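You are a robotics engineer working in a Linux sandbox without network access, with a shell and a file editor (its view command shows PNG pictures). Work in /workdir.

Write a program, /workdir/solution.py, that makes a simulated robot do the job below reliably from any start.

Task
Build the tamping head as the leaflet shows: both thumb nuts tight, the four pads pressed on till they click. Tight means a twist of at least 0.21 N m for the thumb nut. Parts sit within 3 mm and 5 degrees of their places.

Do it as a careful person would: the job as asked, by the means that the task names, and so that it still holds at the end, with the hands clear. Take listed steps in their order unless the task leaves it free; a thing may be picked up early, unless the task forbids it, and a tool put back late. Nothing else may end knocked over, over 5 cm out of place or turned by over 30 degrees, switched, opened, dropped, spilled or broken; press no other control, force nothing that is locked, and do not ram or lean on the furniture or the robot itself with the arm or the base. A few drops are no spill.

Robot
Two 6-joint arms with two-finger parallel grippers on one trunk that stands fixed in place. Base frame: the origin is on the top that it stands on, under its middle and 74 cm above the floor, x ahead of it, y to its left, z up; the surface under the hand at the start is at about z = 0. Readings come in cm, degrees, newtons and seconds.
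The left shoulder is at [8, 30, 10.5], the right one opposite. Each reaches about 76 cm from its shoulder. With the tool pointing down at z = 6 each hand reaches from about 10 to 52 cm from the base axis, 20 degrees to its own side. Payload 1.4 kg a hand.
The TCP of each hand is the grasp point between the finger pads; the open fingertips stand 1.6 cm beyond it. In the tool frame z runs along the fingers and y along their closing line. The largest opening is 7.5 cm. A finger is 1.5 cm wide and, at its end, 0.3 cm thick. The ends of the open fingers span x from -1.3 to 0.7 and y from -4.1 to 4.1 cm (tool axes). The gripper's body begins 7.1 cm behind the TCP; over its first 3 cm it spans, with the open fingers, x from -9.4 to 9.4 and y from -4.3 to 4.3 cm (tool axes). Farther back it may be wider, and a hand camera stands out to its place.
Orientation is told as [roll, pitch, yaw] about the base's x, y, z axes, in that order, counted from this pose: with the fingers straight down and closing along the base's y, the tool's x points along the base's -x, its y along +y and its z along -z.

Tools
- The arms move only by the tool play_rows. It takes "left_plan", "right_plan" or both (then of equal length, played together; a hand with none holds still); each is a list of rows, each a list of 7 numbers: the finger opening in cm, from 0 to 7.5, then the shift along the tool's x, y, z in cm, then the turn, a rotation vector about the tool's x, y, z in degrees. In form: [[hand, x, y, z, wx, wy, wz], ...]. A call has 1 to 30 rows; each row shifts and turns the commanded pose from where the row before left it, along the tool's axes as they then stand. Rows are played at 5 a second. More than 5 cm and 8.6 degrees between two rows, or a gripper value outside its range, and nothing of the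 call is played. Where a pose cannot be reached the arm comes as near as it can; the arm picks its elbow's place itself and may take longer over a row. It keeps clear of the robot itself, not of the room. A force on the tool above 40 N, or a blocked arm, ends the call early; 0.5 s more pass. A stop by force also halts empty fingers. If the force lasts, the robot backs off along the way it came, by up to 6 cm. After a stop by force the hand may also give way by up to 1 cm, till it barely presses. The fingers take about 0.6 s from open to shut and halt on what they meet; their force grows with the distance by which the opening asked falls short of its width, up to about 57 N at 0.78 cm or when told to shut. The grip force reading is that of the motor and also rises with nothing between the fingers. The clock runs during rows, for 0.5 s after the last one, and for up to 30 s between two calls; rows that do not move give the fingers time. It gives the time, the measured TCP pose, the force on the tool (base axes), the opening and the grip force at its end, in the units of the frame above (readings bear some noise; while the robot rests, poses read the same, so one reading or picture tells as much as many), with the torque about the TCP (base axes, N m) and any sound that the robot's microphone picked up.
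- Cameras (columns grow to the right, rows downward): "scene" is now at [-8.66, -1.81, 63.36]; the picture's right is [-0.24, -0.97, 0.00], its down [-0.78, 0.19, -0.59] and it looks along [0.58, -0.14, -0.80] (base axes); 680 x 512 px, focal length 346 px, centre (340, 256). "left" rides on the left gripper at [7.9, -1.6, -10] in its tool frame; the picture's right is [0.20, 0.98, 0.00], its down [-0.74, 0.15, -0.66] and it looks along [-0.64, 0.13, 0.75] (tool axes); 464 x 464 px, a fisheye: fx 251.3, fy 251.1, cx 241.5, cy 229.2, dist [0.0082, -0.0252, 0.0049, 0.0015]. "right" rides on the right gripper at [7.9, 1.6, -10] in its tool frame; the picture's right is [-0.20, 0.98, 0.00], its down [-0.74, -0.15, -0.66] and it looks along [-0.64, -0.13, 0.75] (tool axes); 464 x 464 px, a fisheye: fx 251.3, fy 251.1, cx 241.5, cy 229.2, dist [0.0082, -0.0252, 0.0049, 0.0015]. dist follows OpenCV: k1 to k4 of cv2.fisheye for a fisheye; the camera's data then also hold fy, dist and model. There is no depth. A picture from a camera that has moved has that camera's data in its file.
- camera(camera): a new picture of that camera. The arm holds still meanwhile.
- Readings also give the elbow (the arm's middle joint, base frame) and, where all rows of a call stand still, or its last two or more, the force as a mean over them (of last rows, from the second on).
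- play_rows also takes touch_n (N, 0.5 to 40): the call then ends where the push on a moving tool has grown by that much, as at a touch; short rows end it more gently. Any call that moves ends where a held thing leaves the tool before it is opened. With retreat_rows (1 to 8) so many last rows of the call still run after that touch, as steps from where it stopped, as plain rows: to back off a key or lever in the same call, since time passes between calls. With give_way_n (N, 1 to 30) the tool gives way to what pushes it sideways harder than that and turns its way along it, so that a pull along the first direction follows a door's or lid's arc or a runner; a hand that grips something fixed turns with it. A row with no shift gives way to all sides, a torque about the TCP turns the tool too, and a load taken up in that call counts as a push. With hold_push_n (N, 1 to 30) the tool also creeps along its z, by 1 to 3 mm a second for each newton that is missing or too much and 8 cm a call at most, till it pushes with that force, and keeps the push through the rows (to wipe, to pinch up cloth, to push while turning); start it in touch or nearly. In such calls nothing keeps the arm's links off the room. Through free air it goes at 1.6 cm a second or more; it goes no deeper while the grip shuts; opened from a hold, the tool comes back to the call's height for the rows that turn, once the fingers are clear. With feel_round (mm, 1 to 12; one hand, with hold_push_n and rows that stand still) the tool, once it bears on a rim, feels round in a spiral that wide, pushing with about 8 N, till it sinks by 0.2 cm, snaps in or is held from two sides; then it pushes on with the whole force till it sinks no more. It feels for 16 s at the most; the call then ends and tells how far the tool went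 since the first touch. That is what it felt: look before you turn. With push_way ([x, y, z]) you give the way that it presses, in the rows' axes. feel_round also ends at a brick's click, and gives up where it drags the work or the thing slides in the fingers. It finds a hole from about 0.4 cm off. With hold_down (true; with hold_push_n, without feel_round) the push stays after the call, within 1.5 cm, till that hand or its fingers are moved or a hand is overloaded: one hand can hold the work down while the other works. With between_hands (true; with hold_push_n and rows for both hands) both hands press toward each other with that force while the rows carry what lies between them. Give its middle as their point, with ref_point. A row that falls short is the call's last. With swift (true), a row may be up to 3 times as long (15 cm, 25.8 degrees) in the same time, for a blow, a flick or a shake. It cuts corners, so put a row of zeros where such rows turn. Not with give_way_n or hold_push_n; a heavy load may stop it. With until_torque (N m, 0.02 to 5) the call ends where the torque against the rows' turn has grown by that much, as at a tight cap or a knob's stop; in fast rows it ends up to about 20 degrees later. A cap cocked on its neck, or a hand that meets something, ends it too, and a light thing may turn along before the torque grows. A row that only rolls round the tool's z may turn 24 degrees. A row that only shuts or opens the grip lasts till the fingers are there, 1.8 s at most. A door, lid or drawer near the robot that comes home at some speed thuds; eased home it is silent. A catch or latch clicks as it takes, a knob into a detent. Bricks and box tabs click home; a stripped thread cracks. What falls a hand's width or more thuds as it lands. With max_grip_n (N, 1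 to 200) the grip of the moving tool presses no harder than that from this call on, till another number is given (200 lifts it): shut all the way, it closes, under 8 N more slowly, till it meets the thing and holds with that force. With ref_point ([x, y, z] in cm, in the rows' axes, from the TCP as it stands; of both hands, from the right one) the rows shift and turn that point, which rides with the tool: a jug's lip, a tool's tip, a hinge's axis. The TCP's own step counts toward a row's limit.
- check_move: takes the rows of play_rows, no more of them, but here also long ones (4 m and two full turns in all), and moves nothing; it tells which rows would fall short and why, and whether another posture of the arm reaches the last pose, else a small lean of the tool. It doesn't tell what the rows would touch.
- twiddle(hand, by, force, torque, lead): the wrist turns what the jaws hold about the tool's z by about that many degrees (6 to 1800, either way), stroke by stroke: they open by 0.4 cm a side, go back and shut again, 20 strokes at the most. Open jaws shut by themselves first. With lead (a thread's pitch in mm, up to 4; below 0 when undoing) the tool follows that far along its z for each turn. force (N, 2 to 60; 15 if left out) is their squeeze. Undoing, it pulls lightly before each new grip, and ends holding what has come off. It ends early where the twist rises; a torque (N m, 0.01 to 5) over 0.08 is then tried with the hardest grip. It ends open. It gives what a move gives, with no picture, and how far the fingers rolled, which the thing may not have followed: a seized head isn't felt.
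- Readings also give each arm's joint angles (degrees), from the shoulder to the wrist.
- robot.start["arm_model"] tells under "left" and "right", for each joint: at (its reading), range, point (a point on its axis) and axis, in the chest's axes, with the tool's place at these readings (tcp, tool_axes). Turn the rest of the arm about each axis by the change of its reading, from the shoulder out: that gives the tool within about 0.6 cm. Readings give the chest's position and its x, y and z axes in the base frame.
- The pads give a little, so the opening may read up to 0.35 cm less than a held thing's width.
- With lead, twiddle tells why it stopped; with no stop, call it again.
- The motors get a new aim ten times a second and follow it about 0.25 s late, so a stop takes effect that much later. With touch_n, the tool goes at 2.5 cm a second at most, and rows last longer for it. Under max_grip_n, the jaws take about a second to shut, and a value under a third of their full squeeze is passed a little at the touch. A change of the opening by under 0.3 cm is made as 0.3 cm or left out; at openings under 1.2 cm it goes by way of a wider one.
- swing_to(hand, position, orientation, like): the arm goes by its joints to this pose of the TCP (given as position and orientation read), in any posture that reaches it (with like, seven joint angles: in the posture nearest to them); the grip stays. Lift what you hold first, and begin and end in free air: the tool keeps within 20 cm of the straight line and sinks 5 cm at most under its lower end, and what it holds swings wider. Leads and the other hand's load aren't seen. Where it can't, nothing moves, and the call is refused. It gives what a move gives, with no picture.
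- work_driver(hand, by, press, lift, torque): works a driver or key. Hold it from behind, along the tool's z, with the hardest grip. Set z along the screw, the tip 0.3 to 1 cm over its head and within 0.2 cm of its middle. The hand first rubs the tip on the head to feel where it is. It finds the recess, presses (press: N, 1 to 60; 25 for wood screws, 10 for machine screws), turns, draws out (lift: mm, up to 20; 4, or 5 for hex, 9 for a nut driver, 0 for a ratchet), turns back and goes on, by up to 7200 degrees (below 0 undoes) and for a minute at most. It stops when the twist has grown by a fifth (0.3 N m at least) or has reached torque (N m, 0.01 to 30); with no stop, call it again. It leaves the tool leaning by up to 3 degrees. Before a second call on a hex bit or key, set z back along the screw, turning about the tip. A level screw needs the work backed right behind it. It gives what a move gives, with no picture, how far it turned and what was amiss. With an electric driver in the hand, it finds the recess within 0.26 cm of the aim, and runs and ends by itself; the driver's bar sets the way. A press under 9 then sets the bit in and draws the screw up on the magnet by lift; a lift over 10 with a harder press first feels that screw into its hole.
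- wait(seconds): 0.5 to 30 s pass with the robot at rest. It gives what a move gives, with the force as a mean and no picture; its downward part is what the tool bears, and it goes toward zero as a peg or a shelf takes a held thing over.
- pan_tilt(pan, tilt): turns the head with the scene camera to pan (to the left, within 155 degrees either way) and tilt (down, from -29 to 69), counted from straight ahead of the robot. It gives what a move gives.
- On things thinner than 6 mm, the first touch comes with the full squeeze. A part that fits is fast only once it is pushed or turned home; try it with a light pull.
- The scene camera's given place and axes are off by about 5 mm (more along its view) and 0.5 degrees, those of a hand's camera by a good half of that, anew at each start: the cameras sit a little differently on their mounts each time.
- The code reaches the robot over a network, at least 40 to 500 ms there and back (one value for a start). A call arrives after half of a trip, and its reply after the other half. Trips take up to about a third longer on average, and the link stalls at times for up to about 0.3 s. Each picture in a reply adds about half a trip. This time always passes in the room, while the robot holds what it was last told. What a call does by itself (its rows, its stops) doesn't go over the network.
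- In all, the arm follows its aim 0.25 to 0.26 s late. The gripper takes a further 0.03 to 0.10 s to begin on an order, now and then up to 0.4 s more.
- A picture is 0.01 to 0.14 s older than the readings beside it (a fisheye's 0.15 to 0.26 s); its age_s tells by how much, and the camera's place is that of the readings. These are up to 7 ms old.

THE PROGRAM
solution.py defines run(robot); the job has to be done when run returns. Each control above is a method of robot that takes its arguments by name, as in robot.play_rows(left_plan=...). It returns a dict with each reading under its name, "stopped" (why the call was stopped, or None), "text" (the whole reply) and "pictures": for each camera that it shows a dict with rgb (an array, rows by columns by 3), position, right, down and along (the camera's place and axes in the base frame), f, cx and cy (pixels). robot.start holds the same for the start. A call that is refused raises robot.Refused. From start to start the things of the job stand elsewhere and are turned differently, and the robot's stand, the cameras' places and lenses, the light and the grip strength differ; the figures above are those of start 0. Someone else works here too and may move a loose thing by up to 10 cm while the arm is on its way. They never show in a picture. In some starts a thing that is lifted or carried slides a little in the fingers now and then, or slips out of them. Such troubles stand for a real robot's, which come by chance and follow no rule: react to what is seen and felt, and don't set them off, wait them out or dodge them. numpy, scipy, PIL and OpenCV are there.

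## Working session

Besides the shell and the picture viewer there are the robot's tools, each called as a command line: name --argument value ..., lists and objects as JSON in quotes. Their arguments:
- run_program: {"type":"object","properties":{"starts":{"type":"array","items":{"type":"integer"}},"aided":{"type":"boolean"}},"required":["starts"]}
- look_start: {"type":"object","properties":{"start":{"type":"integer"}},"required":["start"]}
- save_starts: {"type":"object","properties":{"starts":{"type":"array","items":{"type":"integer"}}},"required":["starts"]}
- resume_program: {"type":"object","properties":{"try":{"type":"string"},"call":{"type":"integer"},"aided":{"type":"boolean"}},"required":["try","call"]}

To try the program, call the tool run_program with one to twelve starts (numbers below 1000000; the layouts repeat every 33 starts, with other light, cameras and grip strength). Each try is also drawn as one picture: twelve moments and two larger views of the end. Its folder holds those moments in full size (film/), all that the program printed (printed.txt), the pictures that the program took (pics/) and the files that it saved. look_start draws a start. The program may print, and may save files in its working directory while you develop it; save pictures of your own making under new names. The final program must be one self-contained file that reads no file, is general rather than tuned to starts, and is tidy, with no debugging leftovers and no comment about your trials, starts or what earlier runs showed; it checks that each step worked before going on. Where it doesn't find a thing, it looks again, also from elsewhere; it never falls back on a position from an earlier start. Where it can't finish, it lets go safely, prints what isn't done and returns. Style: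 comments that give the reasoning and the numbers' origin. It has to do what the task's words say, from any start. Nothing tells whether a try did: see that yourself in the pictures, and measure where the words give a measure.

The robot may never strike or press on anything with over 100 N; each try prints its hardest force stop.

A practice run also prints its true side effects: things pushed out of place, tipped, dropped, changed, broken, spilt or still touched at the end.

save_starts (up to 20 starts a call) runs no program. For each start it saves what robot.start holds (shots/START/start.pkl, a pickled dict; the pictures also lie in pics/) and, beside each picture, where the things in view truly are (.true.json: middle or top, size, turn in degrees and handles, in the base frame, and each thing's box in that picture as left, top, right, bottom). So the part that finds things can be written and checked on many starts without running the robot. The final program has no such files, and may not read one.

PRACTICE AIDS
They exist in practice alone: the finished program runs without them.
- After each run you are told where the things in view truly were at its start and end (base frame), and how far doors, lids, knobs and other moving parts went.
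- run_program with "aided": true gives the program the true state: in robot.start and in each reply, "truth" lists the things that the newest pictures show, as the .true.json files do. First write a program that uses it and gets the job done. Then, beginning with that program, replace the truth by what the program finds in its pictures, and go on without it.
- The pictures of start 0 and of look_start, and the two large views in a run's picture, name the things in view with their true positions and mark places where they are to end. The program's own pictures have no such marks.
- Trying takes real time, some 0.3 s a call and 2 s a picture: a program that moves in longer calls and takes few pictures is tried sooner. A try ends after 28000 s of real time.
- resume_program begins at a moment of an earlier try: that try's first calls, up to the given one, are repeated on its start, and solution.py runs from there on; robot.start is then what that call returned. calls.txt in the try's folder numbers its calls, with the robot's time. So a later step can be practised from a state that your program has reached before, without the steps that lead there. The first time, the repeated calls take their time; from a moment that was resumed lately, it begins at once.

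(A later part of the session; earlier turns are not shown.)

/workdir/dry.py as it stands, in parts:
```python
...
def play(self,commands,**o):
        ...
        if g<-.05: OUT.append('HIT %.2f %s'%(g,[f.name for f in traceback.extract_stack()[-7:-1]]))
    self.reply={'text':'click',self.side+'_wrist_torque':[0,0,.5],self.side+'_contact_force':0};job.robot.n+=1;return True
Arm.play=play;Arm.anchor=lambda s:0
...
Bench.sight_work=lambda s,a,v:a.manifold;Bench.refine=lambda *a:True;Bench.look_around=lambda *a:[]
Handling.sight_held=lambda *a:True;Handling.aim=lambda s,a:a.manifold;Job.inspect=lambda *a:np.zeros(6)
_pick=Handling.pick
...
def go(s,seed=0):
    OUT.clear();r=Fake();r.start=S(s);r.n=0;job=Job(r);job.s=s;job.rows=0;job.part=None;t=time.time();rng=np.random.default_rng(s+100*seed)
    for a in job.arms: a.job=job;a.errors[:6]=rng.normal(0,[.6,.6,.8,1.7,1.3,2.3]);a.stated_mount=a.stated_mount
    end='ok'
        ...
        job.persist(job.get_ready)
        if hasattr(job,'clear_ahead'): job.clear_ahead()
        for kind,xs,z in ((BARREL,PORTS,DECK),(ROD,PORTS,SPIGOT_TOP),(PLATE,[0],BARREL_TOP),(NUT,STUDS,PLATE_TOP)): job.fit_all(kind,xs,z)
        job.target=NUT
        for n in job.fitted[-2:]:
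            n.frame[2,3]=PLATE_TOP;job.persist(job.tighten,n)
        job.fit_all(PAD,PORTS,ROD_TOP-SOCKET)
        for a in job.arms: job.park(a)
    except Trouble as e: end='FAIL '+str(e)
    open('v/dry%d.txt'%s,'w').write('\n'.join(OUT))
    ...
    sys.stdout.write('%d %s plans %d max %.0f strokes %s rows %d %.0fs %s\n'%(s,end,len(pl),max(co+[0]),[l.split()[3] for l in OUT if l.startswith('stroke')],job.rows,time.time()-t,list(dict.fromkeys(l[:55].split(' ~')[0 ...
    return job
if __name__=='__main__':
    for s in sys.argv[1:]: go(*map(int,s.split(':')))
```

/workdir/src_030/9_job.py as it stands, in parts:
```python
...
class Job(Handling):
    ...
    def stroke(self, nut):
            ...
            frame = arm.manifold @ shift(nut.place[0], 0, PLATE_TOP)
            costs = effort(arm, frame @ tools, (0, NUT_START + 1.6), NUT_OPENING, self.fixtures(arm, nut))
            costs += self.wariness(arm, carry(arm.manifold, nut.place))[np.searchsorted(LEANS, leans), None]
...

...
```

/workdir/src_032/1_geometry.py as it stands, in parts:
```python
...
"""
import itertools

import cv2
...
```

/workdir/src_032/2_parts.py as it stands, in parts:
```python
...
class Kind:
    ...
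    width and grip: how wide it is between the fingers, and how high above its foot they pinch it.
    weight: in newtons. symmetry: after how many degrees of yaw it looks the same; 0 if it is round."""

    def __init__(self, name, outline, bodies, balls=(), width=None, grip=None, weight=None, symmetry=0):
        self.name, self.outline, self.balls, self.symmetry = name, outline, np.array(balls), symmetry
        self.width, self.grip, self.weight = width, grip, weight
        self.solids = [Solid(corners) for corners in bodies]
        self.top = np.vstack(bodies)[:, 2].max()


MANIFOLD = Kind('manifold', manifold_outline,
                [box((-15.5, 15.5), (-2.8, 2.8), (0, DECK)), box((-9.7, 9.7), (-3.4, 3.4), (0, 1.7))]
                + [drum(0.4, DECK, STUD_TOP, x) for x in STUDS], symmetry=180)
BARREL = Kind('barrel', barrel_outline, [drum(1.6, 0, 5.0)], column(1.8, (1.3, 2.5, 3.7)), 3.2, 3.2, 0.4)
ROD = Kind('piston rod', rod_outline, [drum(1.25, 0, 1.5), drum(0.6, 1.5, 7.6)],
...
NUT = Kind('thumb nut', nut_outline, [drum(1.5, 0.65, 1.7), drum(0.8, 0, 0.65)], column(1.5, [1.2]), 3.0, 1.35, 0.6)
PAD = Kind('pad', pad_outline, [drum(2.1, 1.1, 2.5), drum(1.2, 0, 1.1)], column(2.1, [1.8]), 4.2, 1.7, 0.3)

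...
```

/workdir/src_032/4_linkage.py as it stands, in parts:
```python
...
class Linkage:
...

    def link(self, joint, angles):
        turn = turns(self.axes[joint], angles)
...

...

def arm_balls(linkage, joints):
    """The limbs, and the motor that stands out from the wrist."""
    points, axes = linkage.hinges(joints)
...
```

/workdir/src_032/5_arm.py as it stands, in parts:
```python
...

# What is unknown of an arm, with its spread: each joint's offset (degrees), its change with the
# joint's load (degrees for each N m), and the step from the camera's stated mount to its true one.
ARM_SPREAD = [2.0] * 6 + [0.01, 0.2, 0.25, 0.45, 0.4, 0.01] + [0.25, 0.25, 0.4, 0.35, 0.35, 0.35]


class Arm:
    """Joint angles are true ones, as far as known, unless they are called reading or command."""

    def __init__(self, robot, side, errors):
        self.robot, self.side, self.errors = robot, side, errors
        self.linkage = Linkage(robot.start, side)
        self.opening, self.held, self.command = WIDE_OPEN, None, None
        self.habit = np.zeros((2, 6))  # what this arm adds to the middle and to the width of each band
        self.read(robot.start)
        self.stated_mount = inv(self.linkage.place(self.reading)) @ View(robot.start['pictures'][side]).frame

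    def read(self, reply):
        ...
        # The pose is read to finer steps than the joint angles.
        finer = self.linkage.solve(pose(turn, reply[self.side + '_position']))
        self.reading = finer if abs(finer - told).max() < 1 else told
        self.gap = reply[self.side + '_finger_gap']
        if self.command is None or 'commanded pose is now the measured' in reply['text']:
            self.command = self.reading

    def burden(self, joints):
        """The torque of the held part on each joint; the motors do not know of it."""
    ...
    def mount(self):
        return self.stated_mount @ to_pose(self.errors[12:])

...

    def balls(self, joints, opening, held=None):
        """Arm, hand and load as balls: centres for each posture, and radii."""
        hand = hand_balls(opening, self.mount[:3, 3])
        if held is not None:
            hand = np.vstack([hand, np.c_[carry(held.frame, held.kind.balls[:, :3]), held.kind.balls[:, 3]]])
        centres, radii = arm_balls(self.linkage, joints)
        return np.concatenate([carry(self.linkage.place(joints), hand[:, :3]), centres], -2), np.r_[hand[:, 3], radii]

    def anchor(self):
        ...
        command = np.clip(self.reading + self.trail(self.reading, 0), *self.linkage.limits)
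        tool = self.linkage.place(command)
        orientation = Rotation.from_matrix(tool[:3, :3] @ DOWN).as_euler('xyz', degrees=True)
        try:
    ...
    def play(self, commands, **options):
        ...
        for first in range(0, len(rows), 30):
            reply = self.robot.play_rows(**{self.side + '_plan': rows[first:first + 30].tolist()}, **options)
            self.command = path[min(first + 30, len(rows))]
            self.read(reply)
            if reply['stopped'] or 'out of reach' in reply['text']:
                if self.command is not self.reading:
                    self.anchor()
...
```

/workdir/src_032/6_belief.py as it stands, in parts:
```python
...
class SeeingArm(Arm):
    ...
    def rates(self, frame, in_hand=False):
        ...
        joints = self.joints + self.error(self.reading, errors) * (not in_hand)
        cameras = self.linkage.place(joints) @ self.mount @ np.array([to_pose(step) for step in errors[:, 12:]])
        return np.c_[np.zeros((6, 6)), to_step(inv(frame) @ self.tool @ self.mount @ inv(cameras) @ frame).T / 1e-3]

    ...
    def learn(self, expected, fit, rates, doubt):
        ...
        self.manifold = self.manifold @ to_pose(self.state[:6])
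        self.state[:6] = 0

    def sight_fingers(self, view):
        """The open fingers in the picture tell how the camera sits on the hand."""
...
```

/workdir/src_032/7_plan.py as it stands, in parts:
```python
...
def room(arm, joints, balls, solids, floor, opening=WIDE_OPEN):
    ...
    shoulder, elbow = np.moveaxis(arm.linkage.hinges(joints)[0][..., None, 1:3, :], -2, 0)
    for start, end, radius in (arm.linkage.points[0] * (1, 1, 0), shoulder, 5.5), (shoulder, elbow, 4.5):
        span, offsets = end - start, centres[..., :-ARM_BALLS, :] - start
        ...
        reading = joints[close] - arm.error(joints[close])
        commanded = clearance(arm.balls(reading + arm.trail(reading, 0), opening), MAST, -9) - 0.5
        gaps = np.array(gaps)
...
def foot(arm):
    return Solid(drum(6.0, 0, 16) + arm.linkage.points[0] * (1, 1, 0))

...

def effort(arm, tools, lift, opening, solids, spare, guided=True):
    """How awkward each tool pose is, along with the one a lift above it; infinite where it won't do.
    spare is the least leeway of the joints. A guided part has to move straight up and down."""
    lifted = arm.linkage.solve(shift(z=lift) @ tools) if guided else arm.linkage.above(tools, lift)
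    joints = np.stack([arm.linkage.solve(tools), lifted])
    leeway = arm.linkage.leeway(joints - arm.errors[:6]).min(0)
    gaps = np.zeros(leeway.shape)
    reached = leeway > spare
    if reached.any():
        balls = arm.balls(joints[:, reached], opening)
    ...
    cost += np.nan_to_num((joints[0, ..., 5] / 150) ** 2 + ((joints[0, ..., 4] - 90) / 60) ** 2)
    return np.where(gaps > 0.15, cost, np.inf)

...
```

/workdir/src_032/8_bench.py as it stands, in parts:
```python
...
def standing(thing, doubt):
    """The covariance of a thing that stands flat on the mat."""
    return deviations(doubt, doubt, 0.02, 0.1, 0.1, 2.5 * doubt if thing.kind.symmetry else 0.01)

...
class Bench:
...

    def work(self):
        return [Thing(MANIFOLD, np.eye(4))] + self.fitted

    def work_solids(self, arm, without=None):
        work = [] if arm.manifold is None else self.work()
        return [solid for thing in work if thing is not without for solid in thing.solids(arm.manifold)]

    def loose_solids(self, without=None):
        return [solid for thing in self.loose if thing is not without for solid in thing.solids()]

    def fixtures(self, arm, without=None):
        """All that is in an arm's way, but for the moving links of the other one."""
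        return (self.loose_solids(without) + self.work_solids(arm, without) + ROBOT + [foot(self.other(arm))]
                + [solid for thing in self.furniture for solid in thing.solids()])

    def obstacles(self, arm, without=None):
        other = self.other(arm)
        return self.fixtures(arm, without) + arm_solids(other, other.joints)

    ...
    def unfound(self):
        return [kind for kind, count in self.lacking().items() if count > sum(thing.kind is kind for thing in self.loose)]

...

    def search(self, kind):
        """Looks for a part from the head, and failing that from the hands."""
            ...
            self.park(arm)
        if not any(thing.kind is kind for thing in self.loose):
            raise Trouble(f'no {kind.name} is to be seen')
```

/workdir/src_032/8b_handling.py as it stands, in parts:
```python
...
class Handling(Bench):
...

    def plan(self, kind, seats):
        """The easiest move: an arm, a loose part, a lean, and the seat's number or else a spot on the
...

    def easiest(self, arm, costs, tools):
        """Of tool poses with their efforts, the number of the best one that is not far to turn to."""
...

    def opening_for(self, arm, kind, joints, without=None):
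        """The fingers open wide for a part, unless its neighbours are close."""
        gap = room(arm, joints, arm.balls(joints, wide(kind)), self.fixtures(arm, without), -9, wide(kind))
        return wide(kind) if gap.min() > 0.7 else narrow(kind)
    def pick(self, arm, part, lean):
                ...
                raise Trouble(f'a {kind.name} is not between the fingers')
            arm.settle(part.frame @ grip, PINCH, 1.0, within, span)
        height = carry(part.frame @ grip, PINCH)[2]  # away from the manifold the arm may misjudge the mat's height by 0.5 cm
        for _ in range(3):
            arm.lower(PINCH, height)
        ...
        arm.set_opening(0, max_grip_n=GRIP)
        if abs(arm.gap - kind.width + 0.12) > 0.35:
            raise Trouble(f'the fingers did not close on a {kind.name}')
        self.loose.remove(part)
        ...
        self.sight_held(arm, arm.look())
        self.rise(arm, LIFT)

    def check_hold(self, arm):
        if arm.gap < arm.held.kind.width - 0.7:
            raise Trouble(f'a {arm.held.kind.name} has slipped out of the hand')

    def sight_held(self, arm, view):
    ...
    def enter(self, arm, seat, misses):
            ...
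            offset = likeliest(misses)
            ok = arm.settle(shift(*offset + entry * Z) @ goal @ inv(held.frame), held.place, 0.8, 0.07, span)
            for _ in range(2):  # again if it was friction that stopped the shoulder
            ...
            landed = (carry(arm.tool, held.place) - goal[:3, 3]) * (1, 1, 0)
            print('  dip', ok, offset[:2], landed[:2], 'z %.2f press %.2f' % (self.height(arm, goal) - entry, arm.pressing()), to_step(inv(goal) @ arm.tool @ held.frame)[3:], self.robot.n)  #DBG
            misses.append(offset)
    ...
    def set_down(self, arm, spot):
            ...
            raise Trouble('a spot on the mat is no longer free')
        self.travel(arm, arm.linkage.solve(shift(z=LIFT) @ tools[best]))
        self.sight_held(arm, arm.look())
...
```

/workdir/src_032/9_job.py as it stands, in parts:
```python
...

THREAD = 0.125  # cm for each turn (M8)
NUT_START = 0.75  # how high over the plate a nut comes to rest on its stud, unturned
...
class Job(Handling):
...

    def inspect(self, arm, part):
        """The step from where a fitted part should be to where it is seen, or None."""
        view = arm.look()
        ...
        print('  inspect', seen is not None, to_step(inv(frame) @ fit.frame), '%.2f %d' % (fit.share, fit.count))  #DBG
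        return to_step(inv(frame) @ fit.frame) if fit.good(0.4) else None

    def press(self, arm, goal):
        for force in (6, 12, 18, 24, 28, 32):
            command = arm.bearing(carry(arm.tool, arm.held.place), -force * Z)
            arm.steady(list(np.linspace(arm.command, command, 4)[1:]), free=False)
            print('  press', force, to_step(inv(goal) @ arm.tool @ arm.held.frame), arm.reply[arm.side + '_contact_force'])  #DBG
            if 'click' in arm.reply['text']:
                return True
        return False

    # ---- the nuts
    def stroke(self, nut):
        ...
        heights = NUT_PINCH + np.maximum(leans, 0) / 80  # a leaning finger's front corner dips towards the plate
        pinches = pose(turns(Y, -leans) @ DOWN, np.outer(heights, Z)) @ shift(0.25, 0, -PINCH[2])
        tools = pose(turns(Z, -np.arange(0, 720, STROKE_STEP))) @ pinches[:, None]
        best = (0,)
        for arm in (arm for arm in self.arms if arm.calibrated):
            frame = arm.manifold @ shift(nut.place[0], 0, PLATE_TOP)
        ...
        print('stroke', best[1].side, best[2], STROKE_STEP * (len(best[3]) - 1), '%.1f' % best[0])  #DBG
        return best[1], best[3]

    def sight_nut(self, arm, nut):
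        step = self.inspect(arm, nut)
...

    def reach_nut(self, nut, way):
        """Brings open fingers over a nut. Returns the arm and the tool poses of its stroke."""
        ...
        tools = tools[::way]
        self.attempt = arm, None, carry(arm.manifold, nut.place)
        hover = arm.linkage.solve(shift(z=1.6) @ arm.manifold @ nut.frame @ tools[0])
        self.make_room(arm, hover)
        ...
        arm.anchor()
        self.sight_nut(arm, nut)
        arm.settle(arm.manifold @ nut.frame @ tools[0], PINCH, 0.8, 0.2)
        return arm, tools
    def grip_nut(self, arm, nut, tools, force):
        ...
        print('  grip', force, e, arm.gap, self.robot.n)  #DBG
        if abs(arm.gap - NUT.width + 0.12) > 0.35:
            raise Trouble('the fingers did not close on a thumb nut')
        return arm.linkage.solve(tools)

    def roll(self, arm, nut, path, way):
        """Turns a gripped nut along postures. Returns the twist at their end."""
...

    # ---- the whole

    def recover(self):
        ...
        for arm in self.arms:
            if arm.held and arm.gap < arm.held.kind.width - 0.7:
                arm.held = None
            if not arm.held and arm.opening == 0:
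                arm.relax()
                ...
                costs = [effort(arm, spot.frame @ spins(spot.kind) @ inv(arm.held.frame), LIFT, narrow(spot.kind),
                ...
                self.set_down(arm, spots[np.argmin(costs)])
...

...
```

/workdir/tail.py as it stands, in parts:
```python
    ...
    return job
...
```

```bash
cd /workdir && cat > t.py <<'EOF'
from patch import sub
sub('1_geometry.py', 'import itertools\n', 'import copy\nimport itertools\n')
sub('2_parts.py',
'''    weight: in newtons. symmetry: after how many degrees of yaw it looks the same; 0 if it is round."""

    def __init__(self, name, outline, bodies, balls=(), width=None, grip=None, weight=None, symmetry=0):
        self.name, self.outline, self.balls, self.symmetry = name, outline, np.array(balls), symmetry
        self.width, self.grip, self.weight = width, grip, weight
        self.solids = [Solid(corners) for corners in bodies]
        self.top = np.vstack(bodies)[:, 2].max()
''',
'''    weight: in newtons. symmetry: after how many degrees of yaw it looks the same; 0 if it is round.
    give: by how much, at most, a grip reads short of its width."""

    def __init__(self, name, outline, bodies, balls=(), width=None, grip=None, weight=None, symmetry=0, give=0.5):
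        self.name, self.outline, self.balls, self.symmetry = name, outline, np.array(balls), symmetry
        self.width, self.grip, self.weight, self.give = width, grip, weight, give
        self.solids = [Solid(corners) for corners in bodies]
        self.top = np.vstack(bodies)[:, 2].max()

    def fills(self, gap):
        """Whether shut fingers that are this far apart have such a part between them."""
        return -self.give < gap - self.width < 0.25
''',
'4.2, 1.7, 0.3)','4.2, 1.7, 0.3, give=1.5)')
sub('4_linkage.py','''    def link(self, joint, angles):''','''    def moved(self, frame):
        """The same arm, moved as a whole."""
        other = copy.copy(self)
        other.points, other.wrist = carry(frame, self.points), carry(frame, self.wrist)
        other.axes, other.tool = self.axes @ frame[:3, :3].T, frame @ self.tool
        return other

    def link(self, joint, angles):''')
sub('5_arm.py',
("# What is unknown of an arm","class Arm:"),
'''# What is unknown of an arm, with its spread: each joint's offset (degrees), its change with the
# joint's load (degrees for each N m), the step from the camera's stated mount to its true one,
# and the shift and tilt of the arm as a whole.
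ARM_SPREAD = ([0.6, 0.7, 0.7, 2.6, 1.8, 2.8] + [0.01, 0.15, 0.25, 0.35, 0.4, 0.01]
              + [0.25, 0.25, 0.4, 0.35, 0.35, 0.35] + [0.15, 0.15, 0.2, 0.3, 0.4])


''',
'''    """Joint angles are true ones, as far as known, unless they are called reading or command."""
''','''    """Joint angles are true ones, as far as known, unless they are called reading or command.
    Those two go with the stated linkage."""
''',
"        self.linkage = Linkage(robot.start, side)\n","        self.stated = self.linkage = Linkage(robot.start, side)\n",
"        self.opening, self.held, self.command = WIDE_OPEN, None, None\n","        self.opening, self.held, self.command, self.clicked = WIDE_OPEN, None, None, False\n",
"inv(self.linkage.place(self.reading)) @ View(robot.start['pictures'][side]).frame\n",
"inv(self.stated.place(self.reading)) @ View(robot.start['pictures'][side]).frame\n",
"finer = self.linkage.solve(","finer = self.stated.solve(",
"        if self.command is None or","        self.clicked |= 'click' in reply['text']\n        if self.command is None or",
'''    def burden(self''','''    def footing(self, errors):
        """How the arm as a whole is moved from the stated one. At the start the TCP is read in its true
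        place, so this takes back the shift that the joints' offsets cause there."""
        tcp = self.stated.tool[:3, 3]
        offset = np.radians(errors[:6]) @ self.stated.levers(self.stated.rest, tcp)
        return shift(*tcp - offset) @ to_pose(np.r_[errors[18:], 0]) @ shift(*-tcp)

    def burden(self''',
"to_pose(self.errors[12:])","to_pose(self.errors[12:18])",
'''    def balls(self, joints, opening, held=None):
        """Arm, hand and load as balls: centres for each posture, and radii."""
''','''    def balls(self, joints, opening, held=None, stated=False):
        """Arm, hand and load as balls: centres for each posture, and radii."""
        linkage = self.stated if stated else self.linkage
''',
'''arm_balls(self.linkage, joints)
        return np.concatenate([carry(self.linkage.place(joints), hand''','''arm_balls(linkage, joints)
        return np.concatenate([carry(linkage.place(joints), hand''',
"        tool = self.linkage.place(command)\n","        tool = self.stated.place(command)\n",
'''            reply = self.robot.play_rows(**{self.side + '_plan': rows[first:first + 30].tolist()}, **options)
''','''            try:
                reply = self.robot.play_rows(**{self.side + '_plan': rows[first:first + 30].tolist()}, **options)
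            except self.robot.Refused as refusal:
                raise Trouble(f'a move was refused ({refusal})') from refusal
''')
sub('6_belief.py',
'''        cameras = self.linkage.place(joints) @ self.mount @ np.array([to_pose(step) for step in errors[:, 12:]])
''','''        footings = np.array([self.footing(self.errors + error * (not in_hand)) for error in errors])
        mounts = self.mount @ np.array([to_pose(error[12:18]) for error in errors])
        cameras = footings @ self.stated.place(joints) @ mounts
''',
"        self.state[:6] = 0\n","        self.state[:6] = 0\n        self.linkage = self.stated.moved(self.footing(self.errors))\n")
sub('7_plan.py',
"arm.balls(reading + arm.trail(reading, 0), opening), MAST","arm.balls(reading + arm.trail(reading, 0), opening, stated=True), MAST",
"drum(6.0, 0, 16) + arm.linkage.points[0]","drum(6.0, 0, 16) + arm.stated.points[0]",
"(arm.linkage.points[0] * (1, 1, 0), shoulder, 5.5)","(arm.stated.points[0] * (1, 1, 0), shoulder, 5.5)",
'''spare, guided=True):
    """How awkward each tool pose is, along with the one a lift above it; infinite where it won't do.
    spare is the least leeway of the joints. A guided part has to move straight up and down."""
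''','''guided=True, lenient=False):
    """How awkward each tool pose is, along with the one a lift above it; infinite where it won't do.
    A guided part has to move straight up and down. A plan keeps a reserve for how a part will lie
    in the hand; the move itself is judged leniently."""
''',
"    reached = leeway > spare\n","    reached = leeway > (1.5 if lenient else 5 if guided else 3)\n",
"    gaps = np.zeros(leeway.shape)\n","    gaps = np.full(leeway.shape, -np.inf)\n",
"np.where(gaps > 0.15, cost, np.inf)","np.where(gaps > (-0.2 if lenient else 0.15), cost, np.inf)")
sub('8_bench.py',"deviations(doubt, doubt, 0.02, 0.1","deviations(doubt, doubt, 0.06, 0.1",
'''    def work_solids(self, arm, without=None):
        work = [] if arm.manifold is None else self.work()
        return [solid for thing in work if thing is not without for solid in thing.solids(arm.manifold)]

    def loose_solids(self, without=None):
        return [solid for thing in self.loose if thing is not without for solid in thing.solids()]

    def fixtures(self, arm, without=None):
        """All that is in an arm's way, but for the moving links of the other one."""
        return (self.loose_solids(without) + self.work_solids(arm, without) + ROBOT + [foot(self.other(arm))]
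''','''    def work_solids(self, arm, *without):
        work = [] if arm.manifold is None else self.work()
        return [solid for thing in work if thing not in without for solid in thing.solids(arm.manifold)]

    def loose_solids(self, *without):
        return [solid for thing in self.loose if thing not in without for solid in thing.solids()]

    def fixtures(self, arm, *without):
        """All that is in an arm's way, but for the moving links of the other one."""
        return (self.loose_solids(*without) + self.work_solids(arm, *without) + ROBOT + [foot(self.other(arm))]
''',
'''    def obstacles(self, arm, without=None):
        other = self.other(arm)
        return self.fixtures(arm, without) +''','''    def obstacles(self, arm):
        other = self.other(arm)
        return self.fixtures(arm) +''',
("    def search(self, kind):","        if not any(thing.kind is kind for thing in self.loose):\n            raise"),
'''    def visit(self, arm, place):
        """Looks around a place from on high. Parts that are missed there are struck off."""
        for joints in lookouts(arm, place + 9 * circle(4), self.obstacles(arm), 1, (20, 30)):
            self.travel(arm, joints)
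            for thing in self.look_around(arm, place):
                self.loose.remove(thing)
                self.mislaid = True
        self.park(arm)

    def search(self, kind):
        """Looks for a part from the head, and failing that from the hands."""
        self.survey()
        for nook, arm in itertools.product(NOOKS, self.arms):
            if any(thing.kind is kind for thing in self.loose):
                return
            self.visit(arm, np.array(nook) * (1, np.sign(arm.stated.points[0][1]), 1))
''')
EOF
python t.py && cat patch.py && grep -n "effort(" src/*.py && cat src/3b_spot.py
```

```text
def sub(p,*pairs):
    p='/workdir/src/'+p;s=open(p).read()
    for a,b in zip(pairs[::2],pairs[1::2]):
        if isinstance(a,tuple):
            i=s.index(a[0]);j=s.index(a[1],i+1) if a[1] else len(s);s=s[:i]+b+s[j:]
        else:
            assert s.count(a)==1,(p,s.count(a),a);s=s.replace(a,b)
    open(p,'w').write(s)
src/7_plan.py:77:def effort(arm, tools, lift, opening, solids, guided=True, lenient=False):
src/8b_handling.py:52:        costs = effort(arm, part.frame @ grips(part.kind), LIFT, narrow(part.kind), self.fixtures(arm, part), 3, False)
src/8b_handling.py:58:        costs = effort(arm, frame @ grips(kind), ENTRY[kind] + HOVER, narrow(kind), self.fixtures(arm), 5)
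src/8b_handling.py:212:        best = self.easiest(arm, effort(arm, tools, lift, narrow(kind), self.fixtures(arm), 1.5), tools)
src/8b_handling.py:276:        best = self.easiest(arm, effort(arm, tools, LIFT, narrow(kind), self.fixtures(arm), 1.5), tools)
src/9_job.py:81:            costs = effort(arm, frame @ tools, NUT_START + 1.6, NUT_OPENING, self.fixtures(arm, nut), 2.5)
src/9_job.py:216:                costs = [effort(arm, spot.frame @ spins(spot.kind) @ inv(arm.held.frame), LIFT, narrow(spot.kind),


# ---------------------------------------------------------------------------- spotting things

CELL = 0.5  # cm; the grid of places that are tried


def hues(image):
    """How much each pixel is of each hue, from 0 to 1. The mat's sheen adds white that changes
    with the way of looking, so the hues are told by differences between the channels."""
    red, green, blue = cv2.split(cv2.GaussianBlur(image, (0, 0), 0.6))

    def all_of(*margins):
        return np.clip(np.minimum.reduce(margins) / 8 + 0.5, 0, 1)

    return {'mat': all_of(green - red - 7, green - 1.08 * red, green - blue + 5, 165 - green),
            'blue': all_of(blue - green - 6, blue - red - 20, blue - 2 * red + 10),
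            'brass': all_of(green - blue - 22, green - 1.4 * blue, red - green + 2, 1.45 * green - red),
            'red': all_of(red - green - 6, red - 1.15 * green),
            'light': all_of(red - 95, red - 0.86 * green, blue - 0.72 * red),
            'paper': all_of(red - 85, red - 0.92 * green, 1.6 * blue - red),
            'print': np.clip((cv2.blur(green, (9, 9)) - green) / 10, 0, 1),
            'white': all_of(red - 150, red - 0.9 * green, blue - 0.8 * red),
            'black': all_of(52 - green, 56 - blue, red + blue - 2 * green + 12),
            'card': all_of(red - 1.06 * green, red - blue - 25, red - 1.3 * blue)}


def patch(half_x, half_y, z, y=0.0):
    return box(np.arange(-half_x, half_x + 0.01, CELL), np.arange(-half_y, half_y + 0.01, CELL) + y, [z])


def disc(radius, z, hole=0.0):
    points = patch(5, 5, z)
    return points[(length(points[:, :2]) <= radius) & (length(points[:, :2]) >= hole)]


def ends(x, half_y, z):
    return box((-x - CELL, -x, x, x + CELL), np.arange(-half_y, half_y + 0.01, CELL), [z])


def sides(half_x, y, z):
    return box(np.arange(-half_x, half_x + 0.01, CELL), (-y, y), [z])


# What tells a thing: a hue, level points in its frame, and the share of them that has that hue.
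# The mat all round tells the parts from their drawings on the leaflet and from the robot.
CUES = {
    LEAFLET: [('paper', patch(20, 0, 1, 0.5), 0.9), ('paper', patch(20, 0, 12, 6.6), 0.6),
              ('paper', patch(20, 0, 22, 12.5), 0.6), ('print', patch(19, 4, 8, 4.3), 0.12),
              ('mat', patch(21, 0, 0, -1), 0.75), ('mat', ends(22.5, 1.5, 1) + Y, 0.7)],
    CARTON: [('card', patch(7.5, 5, 8), 0.9)],
    MANIFOLD: [('light', patch(15, 2.5, DECK), 0.9), ('mat', sides(15, 5, 1.5), 0.7), ('mat', ends(17, 2, 1.5), 0.6)],
    PLATE: [('black', sides(15, 1.5, 1.2), 0.9), ('mat', sides(15, 3.5, 0.6), 0.8), ('mat', ends(16.5, 1.5, 0.6), 0.7),
            ('brass', np.vstack([disc(1.05, 1.2, 0.6) + (x, 0, 0) for x in PORTS]), 0.3)],
    HOLDER: [('black', patch(9, 1.5, 1.6), 0.9), ('mat', sides(9, 3.5, 0.8), 0.8), ('mat', ends(10.5, 1.5, 0.8), 0.8)],
    PAD: [('white', disc(1.8, 2.5), 0.95), ('mat', disc(3.4, 1.8, 2.8), 0.75)],
    BARREL: [('blue', disc(1.5, 0.7), 0.7), ('blue', disc(1.5, 4.5), 0.7), ('mat', disc(3.1, 0, 2.5), 0.55),
             ('mat', disc(3.1, 5, 2.5), 0.4)],
    NUT: [('brass', disc(1.3, 1.6, 0.4), 0.8), ('mat', disc(2.8, 1.2, 2.2), 0.75)],
    ROD: [('red', disc(1.5, 0.7, 0.9), 0.2), ('light', disc(1.1, 1.5), 0.45), ('mat', disc(2.8, 0.8, 2.2), 0.7),
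          ('light', disc(0.6, 7.5), 0.4)],
}


def spot(view, kinds, middle, reach):
    """Things of these kinds within reach of a place, each with a score of up to about 1, the best first."""
    steps = np.arange(-reach, reach, CELL)
    grid = np.stack(np.meshgrid(middle[0] + steps, middle[1] + steps, 0, indexing='ij'), -1)[:, :, 0]
    shades, found = hues(view.image), []
    rows, columns = view.image.shape[:2]
    coarse = np.stack(np.meshgrid(np.arange(1.5, columns, 4), np.arange(1.5, rows, 4)), -1)
    covered = hidden(view.blockers, view.eye, view.on_level(coarse.reshape(-1, 2), 0)).reshape(coarse.shape[:2])
    covered = cv2.resize(covered.astype(np.uint8), (columns, rows), interpolation=cv2.INTER_NEAREST) > 0
    for hue, shade in shades.items():  # what is hidden may well be mat, and counts half for the rest
        shade[covered] = 1 if hue == 'mat' else shade[covered] / 2

    def from_above(hue, z):
        pixels = view.pixels(grid + (0, 0, z)).astype(np.float32)
        return cv2.remap(shades[hue], pixels[..., 0], pixels[..., 1], cv2.INTER_LINEAR)

    for kind in kinds:
        maps = [from_above(hue, points[0, 2]) for hue, points, _ in CUES[kind]]
        yaws = np.arange(0, kind.symmetry, 4) if kind.symmetry else [0]
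        scores = np.ones((len(yaws), len(steps), len(steps)), np.float32)
        for score, yaw in zip(scores, yaws):
            for shade, (_, points, share) in zip(maps, CUES[kind]):
                cells = np.round(points @ turns(Z, yaw).T / CELL).astype(int)[:, :2]
                half = abs(cells).max(0)
                kernel = np.zeros(2 * half + 1, np.float32)
                np.add.at(kernel, tuple((cells + half).T), 1 / len(cells) / share)
                met = cv2.filter2D(shade, -1, kernel, borderType=cv2.BORDER_CONSTANT)
                score *= np.interp(met, (0.4, 1, 1.5), (0, 1, 1.05))
        best = scores.max(0)
        for i, j in np.argwhere((best > 0.3) & (best == cv2.dilate(best, np.ones((9, 9))))):
            found.append((best[i, j], Thing(kind, pose((0, 0, yaws[scores[:, i, j].argmax()]), grid[i, j]))))
    return sorted(found, key=lambda entry: -entry[0])


def clash(one, other):
    """Whether two things stand in each other's place."""
    if one.kind is other.kind and length(one.place - other.place) < 3.5:  # parts stand 5 cm apart or more
        return True
    return any(solid.distance(b.place + Z / 2) < 1 for a, b in ((one, other), (other, one)) for solid in a.solids())
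```

```bash
cd /workdir && cat > t.py <<'EOF'
from patch import sub
sub('8_bench.py',
'''    def work(self):''','''    def ready_arms(self):
        return [arm for arm in self.arms if arm.calibrated]

    def parts(self, kind):
        return [thing for thing in self.loose if thing.kind is kind]

    def work(self):''',
"if count > sum(thing.kind is kind for thing in self.loose)]","if count > len(self.parts(kind))]",
"            if any(thing.kind is kind for thing in self.loose):\n                return","            if self.parts(kind):\n                return",
"        if not any(thing.kind is kind for thing in self.loose):\n","        if not self.parts(kind):\n")
sub('8b_handling.py',
"self.fixtures(arm, part), 3, False)","self.fixtures(arm, part), guided=False)",
"narrow(kind), self.fixtures(arm), 5)","narrow(kind), self.fixtures(arm))",
"effort(arm, tools, lift, narrow(kind), self.fixtures(arm), 1.5)","effort(arm, tools, lift, narrow(kind), self.fixtures(arm), lenient=True)",
"effort(arm, tools, LIFT, narrow(kind), self.fixtures(arm), 1.5)","effort(arm, tools, LIFT, narrow(kind), self.fixtures(arm), False, True)",
"self.travel(arm, arm.linkage.solve(shift(z=LIFT) @ tools[best]))","self.travel(arm, arm.linkage.above(tools[best], LIFT))",
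("    def plan(self","    def easiest("),
'''    def cheapest(self, parts, targets):
        """The easiest move of one of the parts: its effort, the arm, the part, the lean and the target.
        Each target comes with an arm and that arm's efforts there, by lean."""
        picks = {arm: np.array([self.picking(arm, part).min(1) for part in parts]) for arm in self.ready_arms()}
        moves = [(np.inf,)]
        for arm, there, target in targets if parts else []:
            costs = picks[arm] + there + 0.3 * (abs(arm.joints - STOWED)[1:].max() < 6)
            part, lean = np.unravel_index(np.argmin(costs), costs.shape)
            moves.append((costs[part, lean], arm, parts[part], lean, target))
        return min(moves, key=lambda move: move[0])

    def onward(self, kind, seats):
        """The easiest move to a seat, or else to a spot on the mat from which the part can go on with
        the other arm or another lean."""
        targets = [(arm, self.placing(arm, kind, seat), seat) for arm in self.ready_arms() for seat in seats]
        move, relays = self.cheapest(self.parts(kind), targets), []
        if move[0] <= RELAY + 1:
            return move
        for spot in self.spots(kind, 100):
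            there = {arm: self.picking(arm, spot).min(1) for arm in self.ready_arms()}
            rest = min((there[arm] + costs).min() for arm, costs, _ in targets)
            relays += [(arm, costs + rest + RELAY, spot) for arm, costs in there.items()]
        return self.cheapest(self.parts(kind), targets + relays)

    def clearing(self, kind):
        """The easiest move that takes another part out of the way to one of this kind."""
        moves = [(np.inf,)]
        for arm, part in itertools.product(self.ready_arms(), self.parts(kind)):
            tools = (part.frame @ grips(kind)).reshape(-1, 4, 4)
            costs = effort(arm, tools, LIFT, narrow(kind), self.fixtures(arm, *self.loose), guided=False)
            others = [thing for thing in self.loose if thing is not part]
            if others and costs.min() < np.inf == self.picking(arm, part).min():
                balls = arm.balls(arm.linkage.solve(tools[np.argmin(costs)]), narrow(kind))
                nearest = min(others, key=lambda thing: clearance(balls, thing.solids(), -9))
                spots = [spot for spot in self.spots(nearest.kind, 60) if length(spot.place - part.place) > 22]
                moves.append(self.cheapest([nearest], [(mover, self.picking(mover, spot).min(1), spot)
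                                                       for mover in self.ready_arms() for spot in spots]))
        return min(moves, key=lambda move: move[0])

    def plan(self, kind, seats):
        """The next move: an arm, a loose part, a lean, and a seat or a spot on the mat."""
        cost, *move = self.onward(kind, seats)
        if cost == np.inf:  # from the head, a far part may seem 2 cm off
            for part in self.parts(kind):
                self.visit(min(self.ready_arms(), key=lambda arm: length(arm.stated.points[0] - part.place)), part.place)
            cost, *move = self.onward(kind, seats)
        if cost == np.inf:
            cost, *move = self.clearing(kind)
        if cost == np.inf:
            self.mislaid = True
            raise Trouble(f'no arm can get a {kind.name} to its place')
        print('plan', move[1].kind.name, '%.1f' % cost, move[0].side, move[1].place[:2], LEANS[move[2]], move[3].place if isinstance(move[3], Thing) else move[3][0, 3])  #DBG
        return move

''',
"    def opening_for(self, arm, kind, joints, without=None):","    def opening_for(self, arm, kind, joints, *without):",
"self.fixtures(arm, without), -9, wide(kind))","self.fixtures(arm, *without), -9, wide(kind))",
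"        height = carry(part.frame @ grip, PINCH)[2]  # away from the manifold the arm may misjudge the mat's height by 0.5 cm\n",
"        height = carry(part.frame @ grip, PINCH)[2]\n",
"        if abs(arm.gap - kind.width + 0.12) > 0.35:\n","        if not kind.fills(arm.gap):\n",
'''        self.rise(arm, LIFT)

    def check_hold(self, arm):
        if arm.gap < arm.held.kind.width - 0.7:
''','''        self.rise(arm, LIFT)
        self.check_hold(arm)

    def check_hold(self, arm):
        if not arm.held.kind.fills(arm.gap):
''',
"            ok = arm.settle(","            arm.settle(",
"print('  dip', ok, offset","print('  dip', offset")
sub('9_job.py',
("THREAD = ","    def inspect("),
'''# The seats on the manifold, in the leaflet's order.
SEATS = {kind: [shift(x, 0, z) for x in xs] for kind, xs, z in [
    (BARREL, PORTS, DECK), (ROD, PORTS, SPIGOT_TOP), (PLATE, [0], BARREL_TOP), (NUT, STUDS, PLATE_TOP),
    (PAD, PORTS, ROD_TOP - SOCKET)]}
THREAD = 0.125  # cm for each turn (M8)
NUT_START = 0.75  # how high over the plate a nut comes to rest on its stud, unturned
NUT_PINCH = 1.2
NUT_OPENING = 4.5
STROKE_STEP = 8  # degrees
# The twist as read, in N m: 0.21 are asked for, the wrist's friction adds 0.08, and readings scatter by 0.05.
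TIGHT = 0.4


class Job(Handling):

    def vacant(self, kind):
        taken = [thing.place[0] for thing in self.fitted if thing.kind is kind]
        return [seat for seat in SEATS[kind] if seat[0, 3] not in taken]

    def fit(self, kind, left):
        """Fits a part of this kind, so that so many of its seats are left."""
        for _ in range(6):
            if len(self.vacant(kind)) <= left:
                mark(self, '%s%d' % (kind.name[-3:], left))  #DBG
                return
            if self.mislaid or not self.parts(kind):
                self.search(kind)
            self.calibrate_arms()
            arm, part, lean, target = self.plan(kind, self.vacant(kind))
            self.pick(arm, part, lean)
            if isinstance(target, Thing):
                self.attempt = arm, lean, target.place
                self.set_down(arm, target)
            else:
                self.attempt = arm, lean, carry(arm.manifold, target[:3, 3])
                self.join(arm, target)
        raise Trouble(f'a {kind.name} does not get within reach of its place')

    def join(self, arm, seat):
        kind, misses, arm.clicked = arm.held.kind, [], False
        for _ in range(4):
            goal = self.enter(arm, self.bring(arm, seat), misses)
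            if goal is None:
                continue
            if kind is NUT or (self.press if kind is PAD else self.sink)(arm, goal):
                break
            self.rise(arm, ENTRY[kind] + HOVER - self.height(arm, goal))
        else:
            raise Trouble(f'a {kind.name} does not go home')
        part = Thing(kind, shift(z=NUT_START * (kind is NUT)) @ seat)
        self.let_go(arm)
        self.fitted.append(part)
        self.confirm(arm, part)

    def confirm(self, arm, part):
        """Checks that a fitted part is on its seat, from here or else from farther off."""
        if self.inspect(arm, part):
            return
        around = carry(arm.manifold, part.place + part.kind.top * Z) + 7 * circle(4)
        for joints in lookouts(arm, around, self.obstacles(arm), 3, (14, 24)):
            self.travel(arm, joints)
            if self.inspect(arm, part):
                return
        self.fitted.remove(part)
        self.mislaid = True
        raise Trouble(f'a {part.kind.name} has not stayed in its place')

''',
'''"""The step from where a fitted part should be to where it is seen, or None."""''','''"""Whether a fitted part is seen in its place; against the bright manifold it may seem 0.5 cm off."""''',
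"        return to_step(inv(frame) @ fit.frame) if fit.good(0.4) else None\n","        return fit.good(0.45, 12) and length(fit.frame[:3, 3] - frame[:3, 3]) < 0.75\n",
'''        for force in (6, 12, 18, 24, 28, 32):
''','''        """Presses the held pad down ever harder. Tells whether it clicked."""
        for force in (6, 12, 18, 24, 28, 32):
            if arm.clicked:
                break
''',
'''            if 'click' in arm.reply['text']:
                return True
        return False
''','''        return arm.clicked
''',
"shift(0.25, 0, -PINCH[2])","shift(0, 0, -PINCH[2])",
"for arm in (arm for arm in self.arms if arm.calibrated):","for arm in self.ready_arms():",
"self.fixtures(arm, nut), 2.5)","self.fixtures(arm, nut))",
("    def sight_nut(","    def reach_nut("),"",
"        self.sight_nut(arm, nut)\n        arm.settle(","        if not self.inspect(arm, nut):\n            raise Trouble('a thumb nut is not to be seen on its stud')\n        arm.settle(",
"        self.attempt = arm, None, carry(arm.manifold, nut.place)\n","",
"        return best[1], best[3]\n","        _, arm, lean, tools = best\n        self.attempt = arm, np.searchsorted(LEANS, lean), carry(arm.manifold, nut.place)\n        return arm, tools\n",
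"        if abs(arm.gap - NUT.width + 0.12) > 0.35:\n","        if not NUT.fills(arm.gap):\n",
("    def roll(","    # ---- the whole"),
'''    def release_nut(self, arm, nut, tools, path):
        """Opens the fingers and takes them back to the start of the stroke. Returns how far they had got."""
        if not NUT.fills(arm.gap):
            raise Trouble('the fingers slipped off a thumb nut')
        steps = np.argmin(length(path - arm.joints))
        print('    turned', steps * STROKE_STEP, to_step(inv(arm.linkage.place(path[steps])) @ arm.tool)[:3], arm.reply[arm.side + '_wrist_torque'][2], arm.reply['stopped'])  #DBG
        arm.relax()
        arm.set_opening(NUT_OPENING)
        arm.follow(arm.linkage.solve(arm.manifold @ nut.frame @ tools[steps::-1]))
        return steps * STROKE_STEP

    def holds_twist(self, arm, nut, tools):
        """Keeps the command 2.7 degrees ahead of the gripped nut, for which the wrist gives 0.47 N m.
        Tells whether the nut stands that. It has twelve flats, so within 30 degrees the fingers find a hold."""
        frame, stiff = arm.manifold @ nut.frame, 0
        for _ in range(16):
            turned = to_step(inv(frame) @ arm.tool @ inv(tools[0]))[5]
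            if turned - 2.7 < -STROKE_STEP * (len(tools) - 1):
                break
            arm.play(arm.lead([arm.linkage.solve(frame @ pose((0, 0, turned - 2.7)) @ tools[0])]) * 3)
            stiff = stiff + 1 if arm.reply[arm.side + '_wrist_torque'][2] > TIGHT else 0
            print('    twist %.1f' % turned, arm.reply[arm.side + '_wrist_torque'][2], (arm.command - arm.reading)[5].round(2))  #DBG
            if stiff == 2:
                return True
        return False

    def screw(self, nut, gap=None):
        """Turns a nut till it is tight, or, counting the turns, till there is a gap between it and the
        plate. Returns the angle that it went."""
        goal = -np.inf if gap is None else PLATE_TOP + gap
        way = 1 if goal < nut.place[2] else -1
        arm, tools = self.reach_nut(nut, way)
        total, tight = 0, False
        for _ in range(70):
            steps = int(min((nut.place[2] - goal) * way / THREAD * 360 / STROKE_STEP, len(tools) - 1))
            if tight or steps < 2:
                self.rise(arm, 2.0)
                self.inspect(arm, nut), self.inspect(arm, next(thing for thing in self.fitted if thing.kind is PLATE))  #DBG
                return total
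            # On the way down the grip would slip before the thread could strip.
            path = self.grip_nut(arm, nut, tools[:steps + 1], 35 if way > 0 else 50)
            free = arm.play(arm.lead(path[1:]), **({'until_torque': 0.25} if way > 0 else {}))
            angle = self.release_nut(arm, nut, tools, path)
            if way > 0 and not free:
                path = self.grip_nut(arm, nut, tools, 45)
                tight = self.holds_twist(arm, nut, tools)
                angle += self.release_nut(arm, nut, tools, path)
            total += angle
            nut.frame[2, 3] = PLATE_TOP if tight else max(nut.place[2] - way * THREAD * angle / 360, PLATE_TOP)
            if total > 9 * 360:
                break
        raise Trouble('a thumb nut does not get tight')

    def fasten(self):
        """The studs stand outside the barrels, so a nut that is run home alone levers the plate's other
        end up, 7.6 times as far. So the second nut finds its stop against the first, which is still
        loose, and is eased off; then they are tightened in turn, till one no longer gives."""
        first, second = (thing for thing in self.fitted if thing.kind is NUT)
        for nut, gap in (first, 0.25), (second, None), (second, 0.08), (first, None):
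            self.persist(self.screw, nut, gap)
        for nut in second, first, second, first:
            if self.persist(self.screw, nut) < 45:
                mark(self, 'tight')  #DBG
                return
        raise Trouble('the thumb nuts keep coming loose')

''',
"            if arm.held and arm.gap < arm.held.kind.width - 0.7:\n                arm.held = None\n",
"            if arm.held and not arm.held.kind.fills(arm.gap):\n                arm.held, self.mislaid = None, True\n",
"self.fixtures(arm), 2.5).min() for spot in spots]","self.fixtures(arm), guided=False).min() for spot in spots]",
'''        if not any(arm.calibrated for arm in self.arms):
            for arm in self.arms:
                self.calibrate(arm)
        if not any(arm.calibrated for arm in self.arms):
''','''        if not self.ready_arms():
            for arm in self.arms:
                self.calibrate(arm)
        if not self.ready_arms():
''',
("    def fit_all(",None),
'''    def fit_all(self, kind):
        for left in reversed(range(len(SEATS[kind]))):
            self.persist(self.fit, kind, left)

    def withdraw(self):
        """Puts down what is still in a hand and gets both hands clear."""
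        self.recover()
        for arm in self.arms:
            self.park(arm)


def run(robot):
    job = Job(robot)
    steps = [('looking the bench over', job.persist, job.get_ready),
             ('fitting the barrels', job.fit_all, BARREL),
             ('fitting the piston rods', job.fit_all, ROD),
             ('fitting the guide plate', job.fit_all, PLATE),
             ('starting the thumb nuts', job.fit_all, NUT),
             ('tightening the thumb nuts', job.fasten),
             ('pressing the pads on', job.fit_all, PAD)]
    for number, (_, step, *arguments) in enumerate(steps):
        try:
            step(*arguments)
        except Trouble as trouble:
            print(f"Giving up, as {trouble}. Not done: {', '.join(name for name, *_ in steps[number:])}.")
            break
    else:
        print('The tamping head is built.')
    try:
        job.persist(job.withdraw)
    except Trouble as trouble:
        print(f'The hands could not be withdrawn, as {trouble}.')
    mark(job, 'end')  #DBG
''')
EOF
python t.py && python - <<'EOF'
s=open('/workdir/tail.py').read()
s=s.replace("def run(robot):\n    robot = Rec","main = run\ndef run(robot):\n    robot = Rec")
s=s.replace("d.pop('band', 0); a.__dict__.update(d)","a.__dict__.update(d); a.linkage = a.stated.moved(a.footing(a.errors)); a.reply = robot.resumed")
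s=s.replace("    return job\n","    job.stood = m['stood']\n    return job\n").replace("start=job.robot.start,","start=job.robot.start, stood=list(job.stood),")
s=s.replace("_print(end, 'last', list(LOG['marks'])[-1:],","_print(end, 'last', list(LOG['marks'])[-2:],")
open('/workdir/tail.py','w').write(s)
s=open('/workdir/dry.py').read()
s=s.replace("Job.inspect=lambda *a:np.zeros(6)","Job.inspect=lambda *a:True")
s=s.replace("self.reply={'text':'click',","self.clicked=True;self.reply={'text':'click','stopped':None,").replace("job.robot.n+=1;return True","job.robot.n+=1;return 'until_torque' not in o")
s=s.replace("a.errors[:6]=rng.normal(0,[.6,.6,.8,1.7,1.3,2.3]);a.stated_mount=a.stated_mount","a.errors[:6]=rng.normal(0,[.35,.4,.4,2.2,1.2,2.5]);a.linkage=a.stated.moved(a.footing(a.errors))")
s=s.replace("        if hasattr(job,'clear_ahead'): job.clear_ahead()\n","")
s=s.replace("for kind,xs,z in ((BARREL,PORTS,DECK),(ROD,PORTS,SPIGOT_TOP),(PLATE,[0],BARREL_TOP),(NUT,STUDS,PLATE_TOP)): job.fit_all(kind,xs,z)","for kind in (BARREL,ROD,PLATE,NUT): job.fit_all(kind)")
s=s.replace("job.persist(job.tighten,n)","job.persist(job.screw,n)").replace("job.fit_all(PAD,PORTS,ROD_TOP-SOCKET)","job.fit_all(PAD)").replace("for a in job.arms: job.park(a)\n    except","job.withdraw()\n    except")
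open('/workdir/dry.py','w').write(s)
EOF
echo > e0.py; ./build.sh e0.py; sed -n 80,200p dev.py; export OMP_NUM_THREADS=1; (python dry.py 0 1 13 17 & python dry.py 2 15 24 9; wait)
```

```text
                if len(d) and abs(q[j]-Q[h][j])>.5 and (np.sign(d[-3:])==np.sign(q[j]-Q[h][j])).all(): out.append((h=='right',n,j,np.sign(d[-1]),cs[-1,j]-q[j],K[h].loads(q)[j],abs(d[-1]),len(cs)-1))
        Q[h]=q
    return np.array(out,float)
def trace(L,st,m,h,lo,hi):
    K=Linkage(st,h);a=m['arms'][h=='right'] if m else None;C=K.place(a['command']) if m else None;Q=a['reading'] if m else None
    rd=lambda r:pose(Rotation.from_euler('xyz',r[h+'_orientation'],degrees=True).as_matrix()@DOWN,r[h+'_position'])
    for n,k,kw,r in L['calls']:
        if k=='swing_to' and kw['hand']==h: C=pose(Rotation.from_euler('xyz',kw['orientation'],degrees=True).as_matrix()@DOWN,kw['position']);Q=K.solve(rd(r))
        if k!='play_rows' or h+'_plan' not in kw: continue
        c0=K.solve(C)
        for row in kw[h+'_plan']: C=C@to_pose(np.array(row[1:]))
        q=K.solve(rd(r));c=K.solve(C)
        if lo<=n<=hi: print(n,len(kw[h+'_plan']),'dc',c-c0,'dq',q-Q,'lag',c-q)
        Q=q
        if 'now the measured' in r['text']: C=rd(r)
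S=lambda s:pickle.load(open(f'/workdir/shots/{s}/start.pkl','rb'))
class Fake: pass
def offline(folder,name):
    """the job as it was at a mark, without a robot"""
    m=load(folder)['marks'][name];r=Fake();r.start=m['start'];job=Job(r);K={k.name:k for k in CUES};T=lambda t:t and Thing(K[t[0]],*t[1:])
    job.loose,job.fitted,job.furniture=[T(t) for t in m['loose']],[T(t) for t in m['fitted']],[T(t) for t in m['furniture'] if isinstance(t,tuple)]
    for a,d in zip(job.arms,m['arms']): a.state[:]=d.pop('state');d['held']=T(d['held']);a.__dict__.update(d)
    return job
2 ok plans 16 max 7 strokes ['216', '136'] rows 2719 29s []
0 ok plans 16 max 7 strokes ['216', '160'] rows 2615 38s []
1 ok plans 15 max 5 strokes ['216', '144'] rows 2359 18s []
15 ok plans 18 max 15 strokes ['216', '168'] rows 2977 48s []
13 ok plans 16 max 12 strokes ['184', '136'] rows 2740 49s []
24 ok plans 17 max 7 strokes ['176', '144'] rows 2799 44s []
17 ok plans 16 max 7 strokes ['192', '152'] rows 2635 31s []
9 ok plans 16 max 7 strokes ['216', '136'] rows 2436 44s []
```

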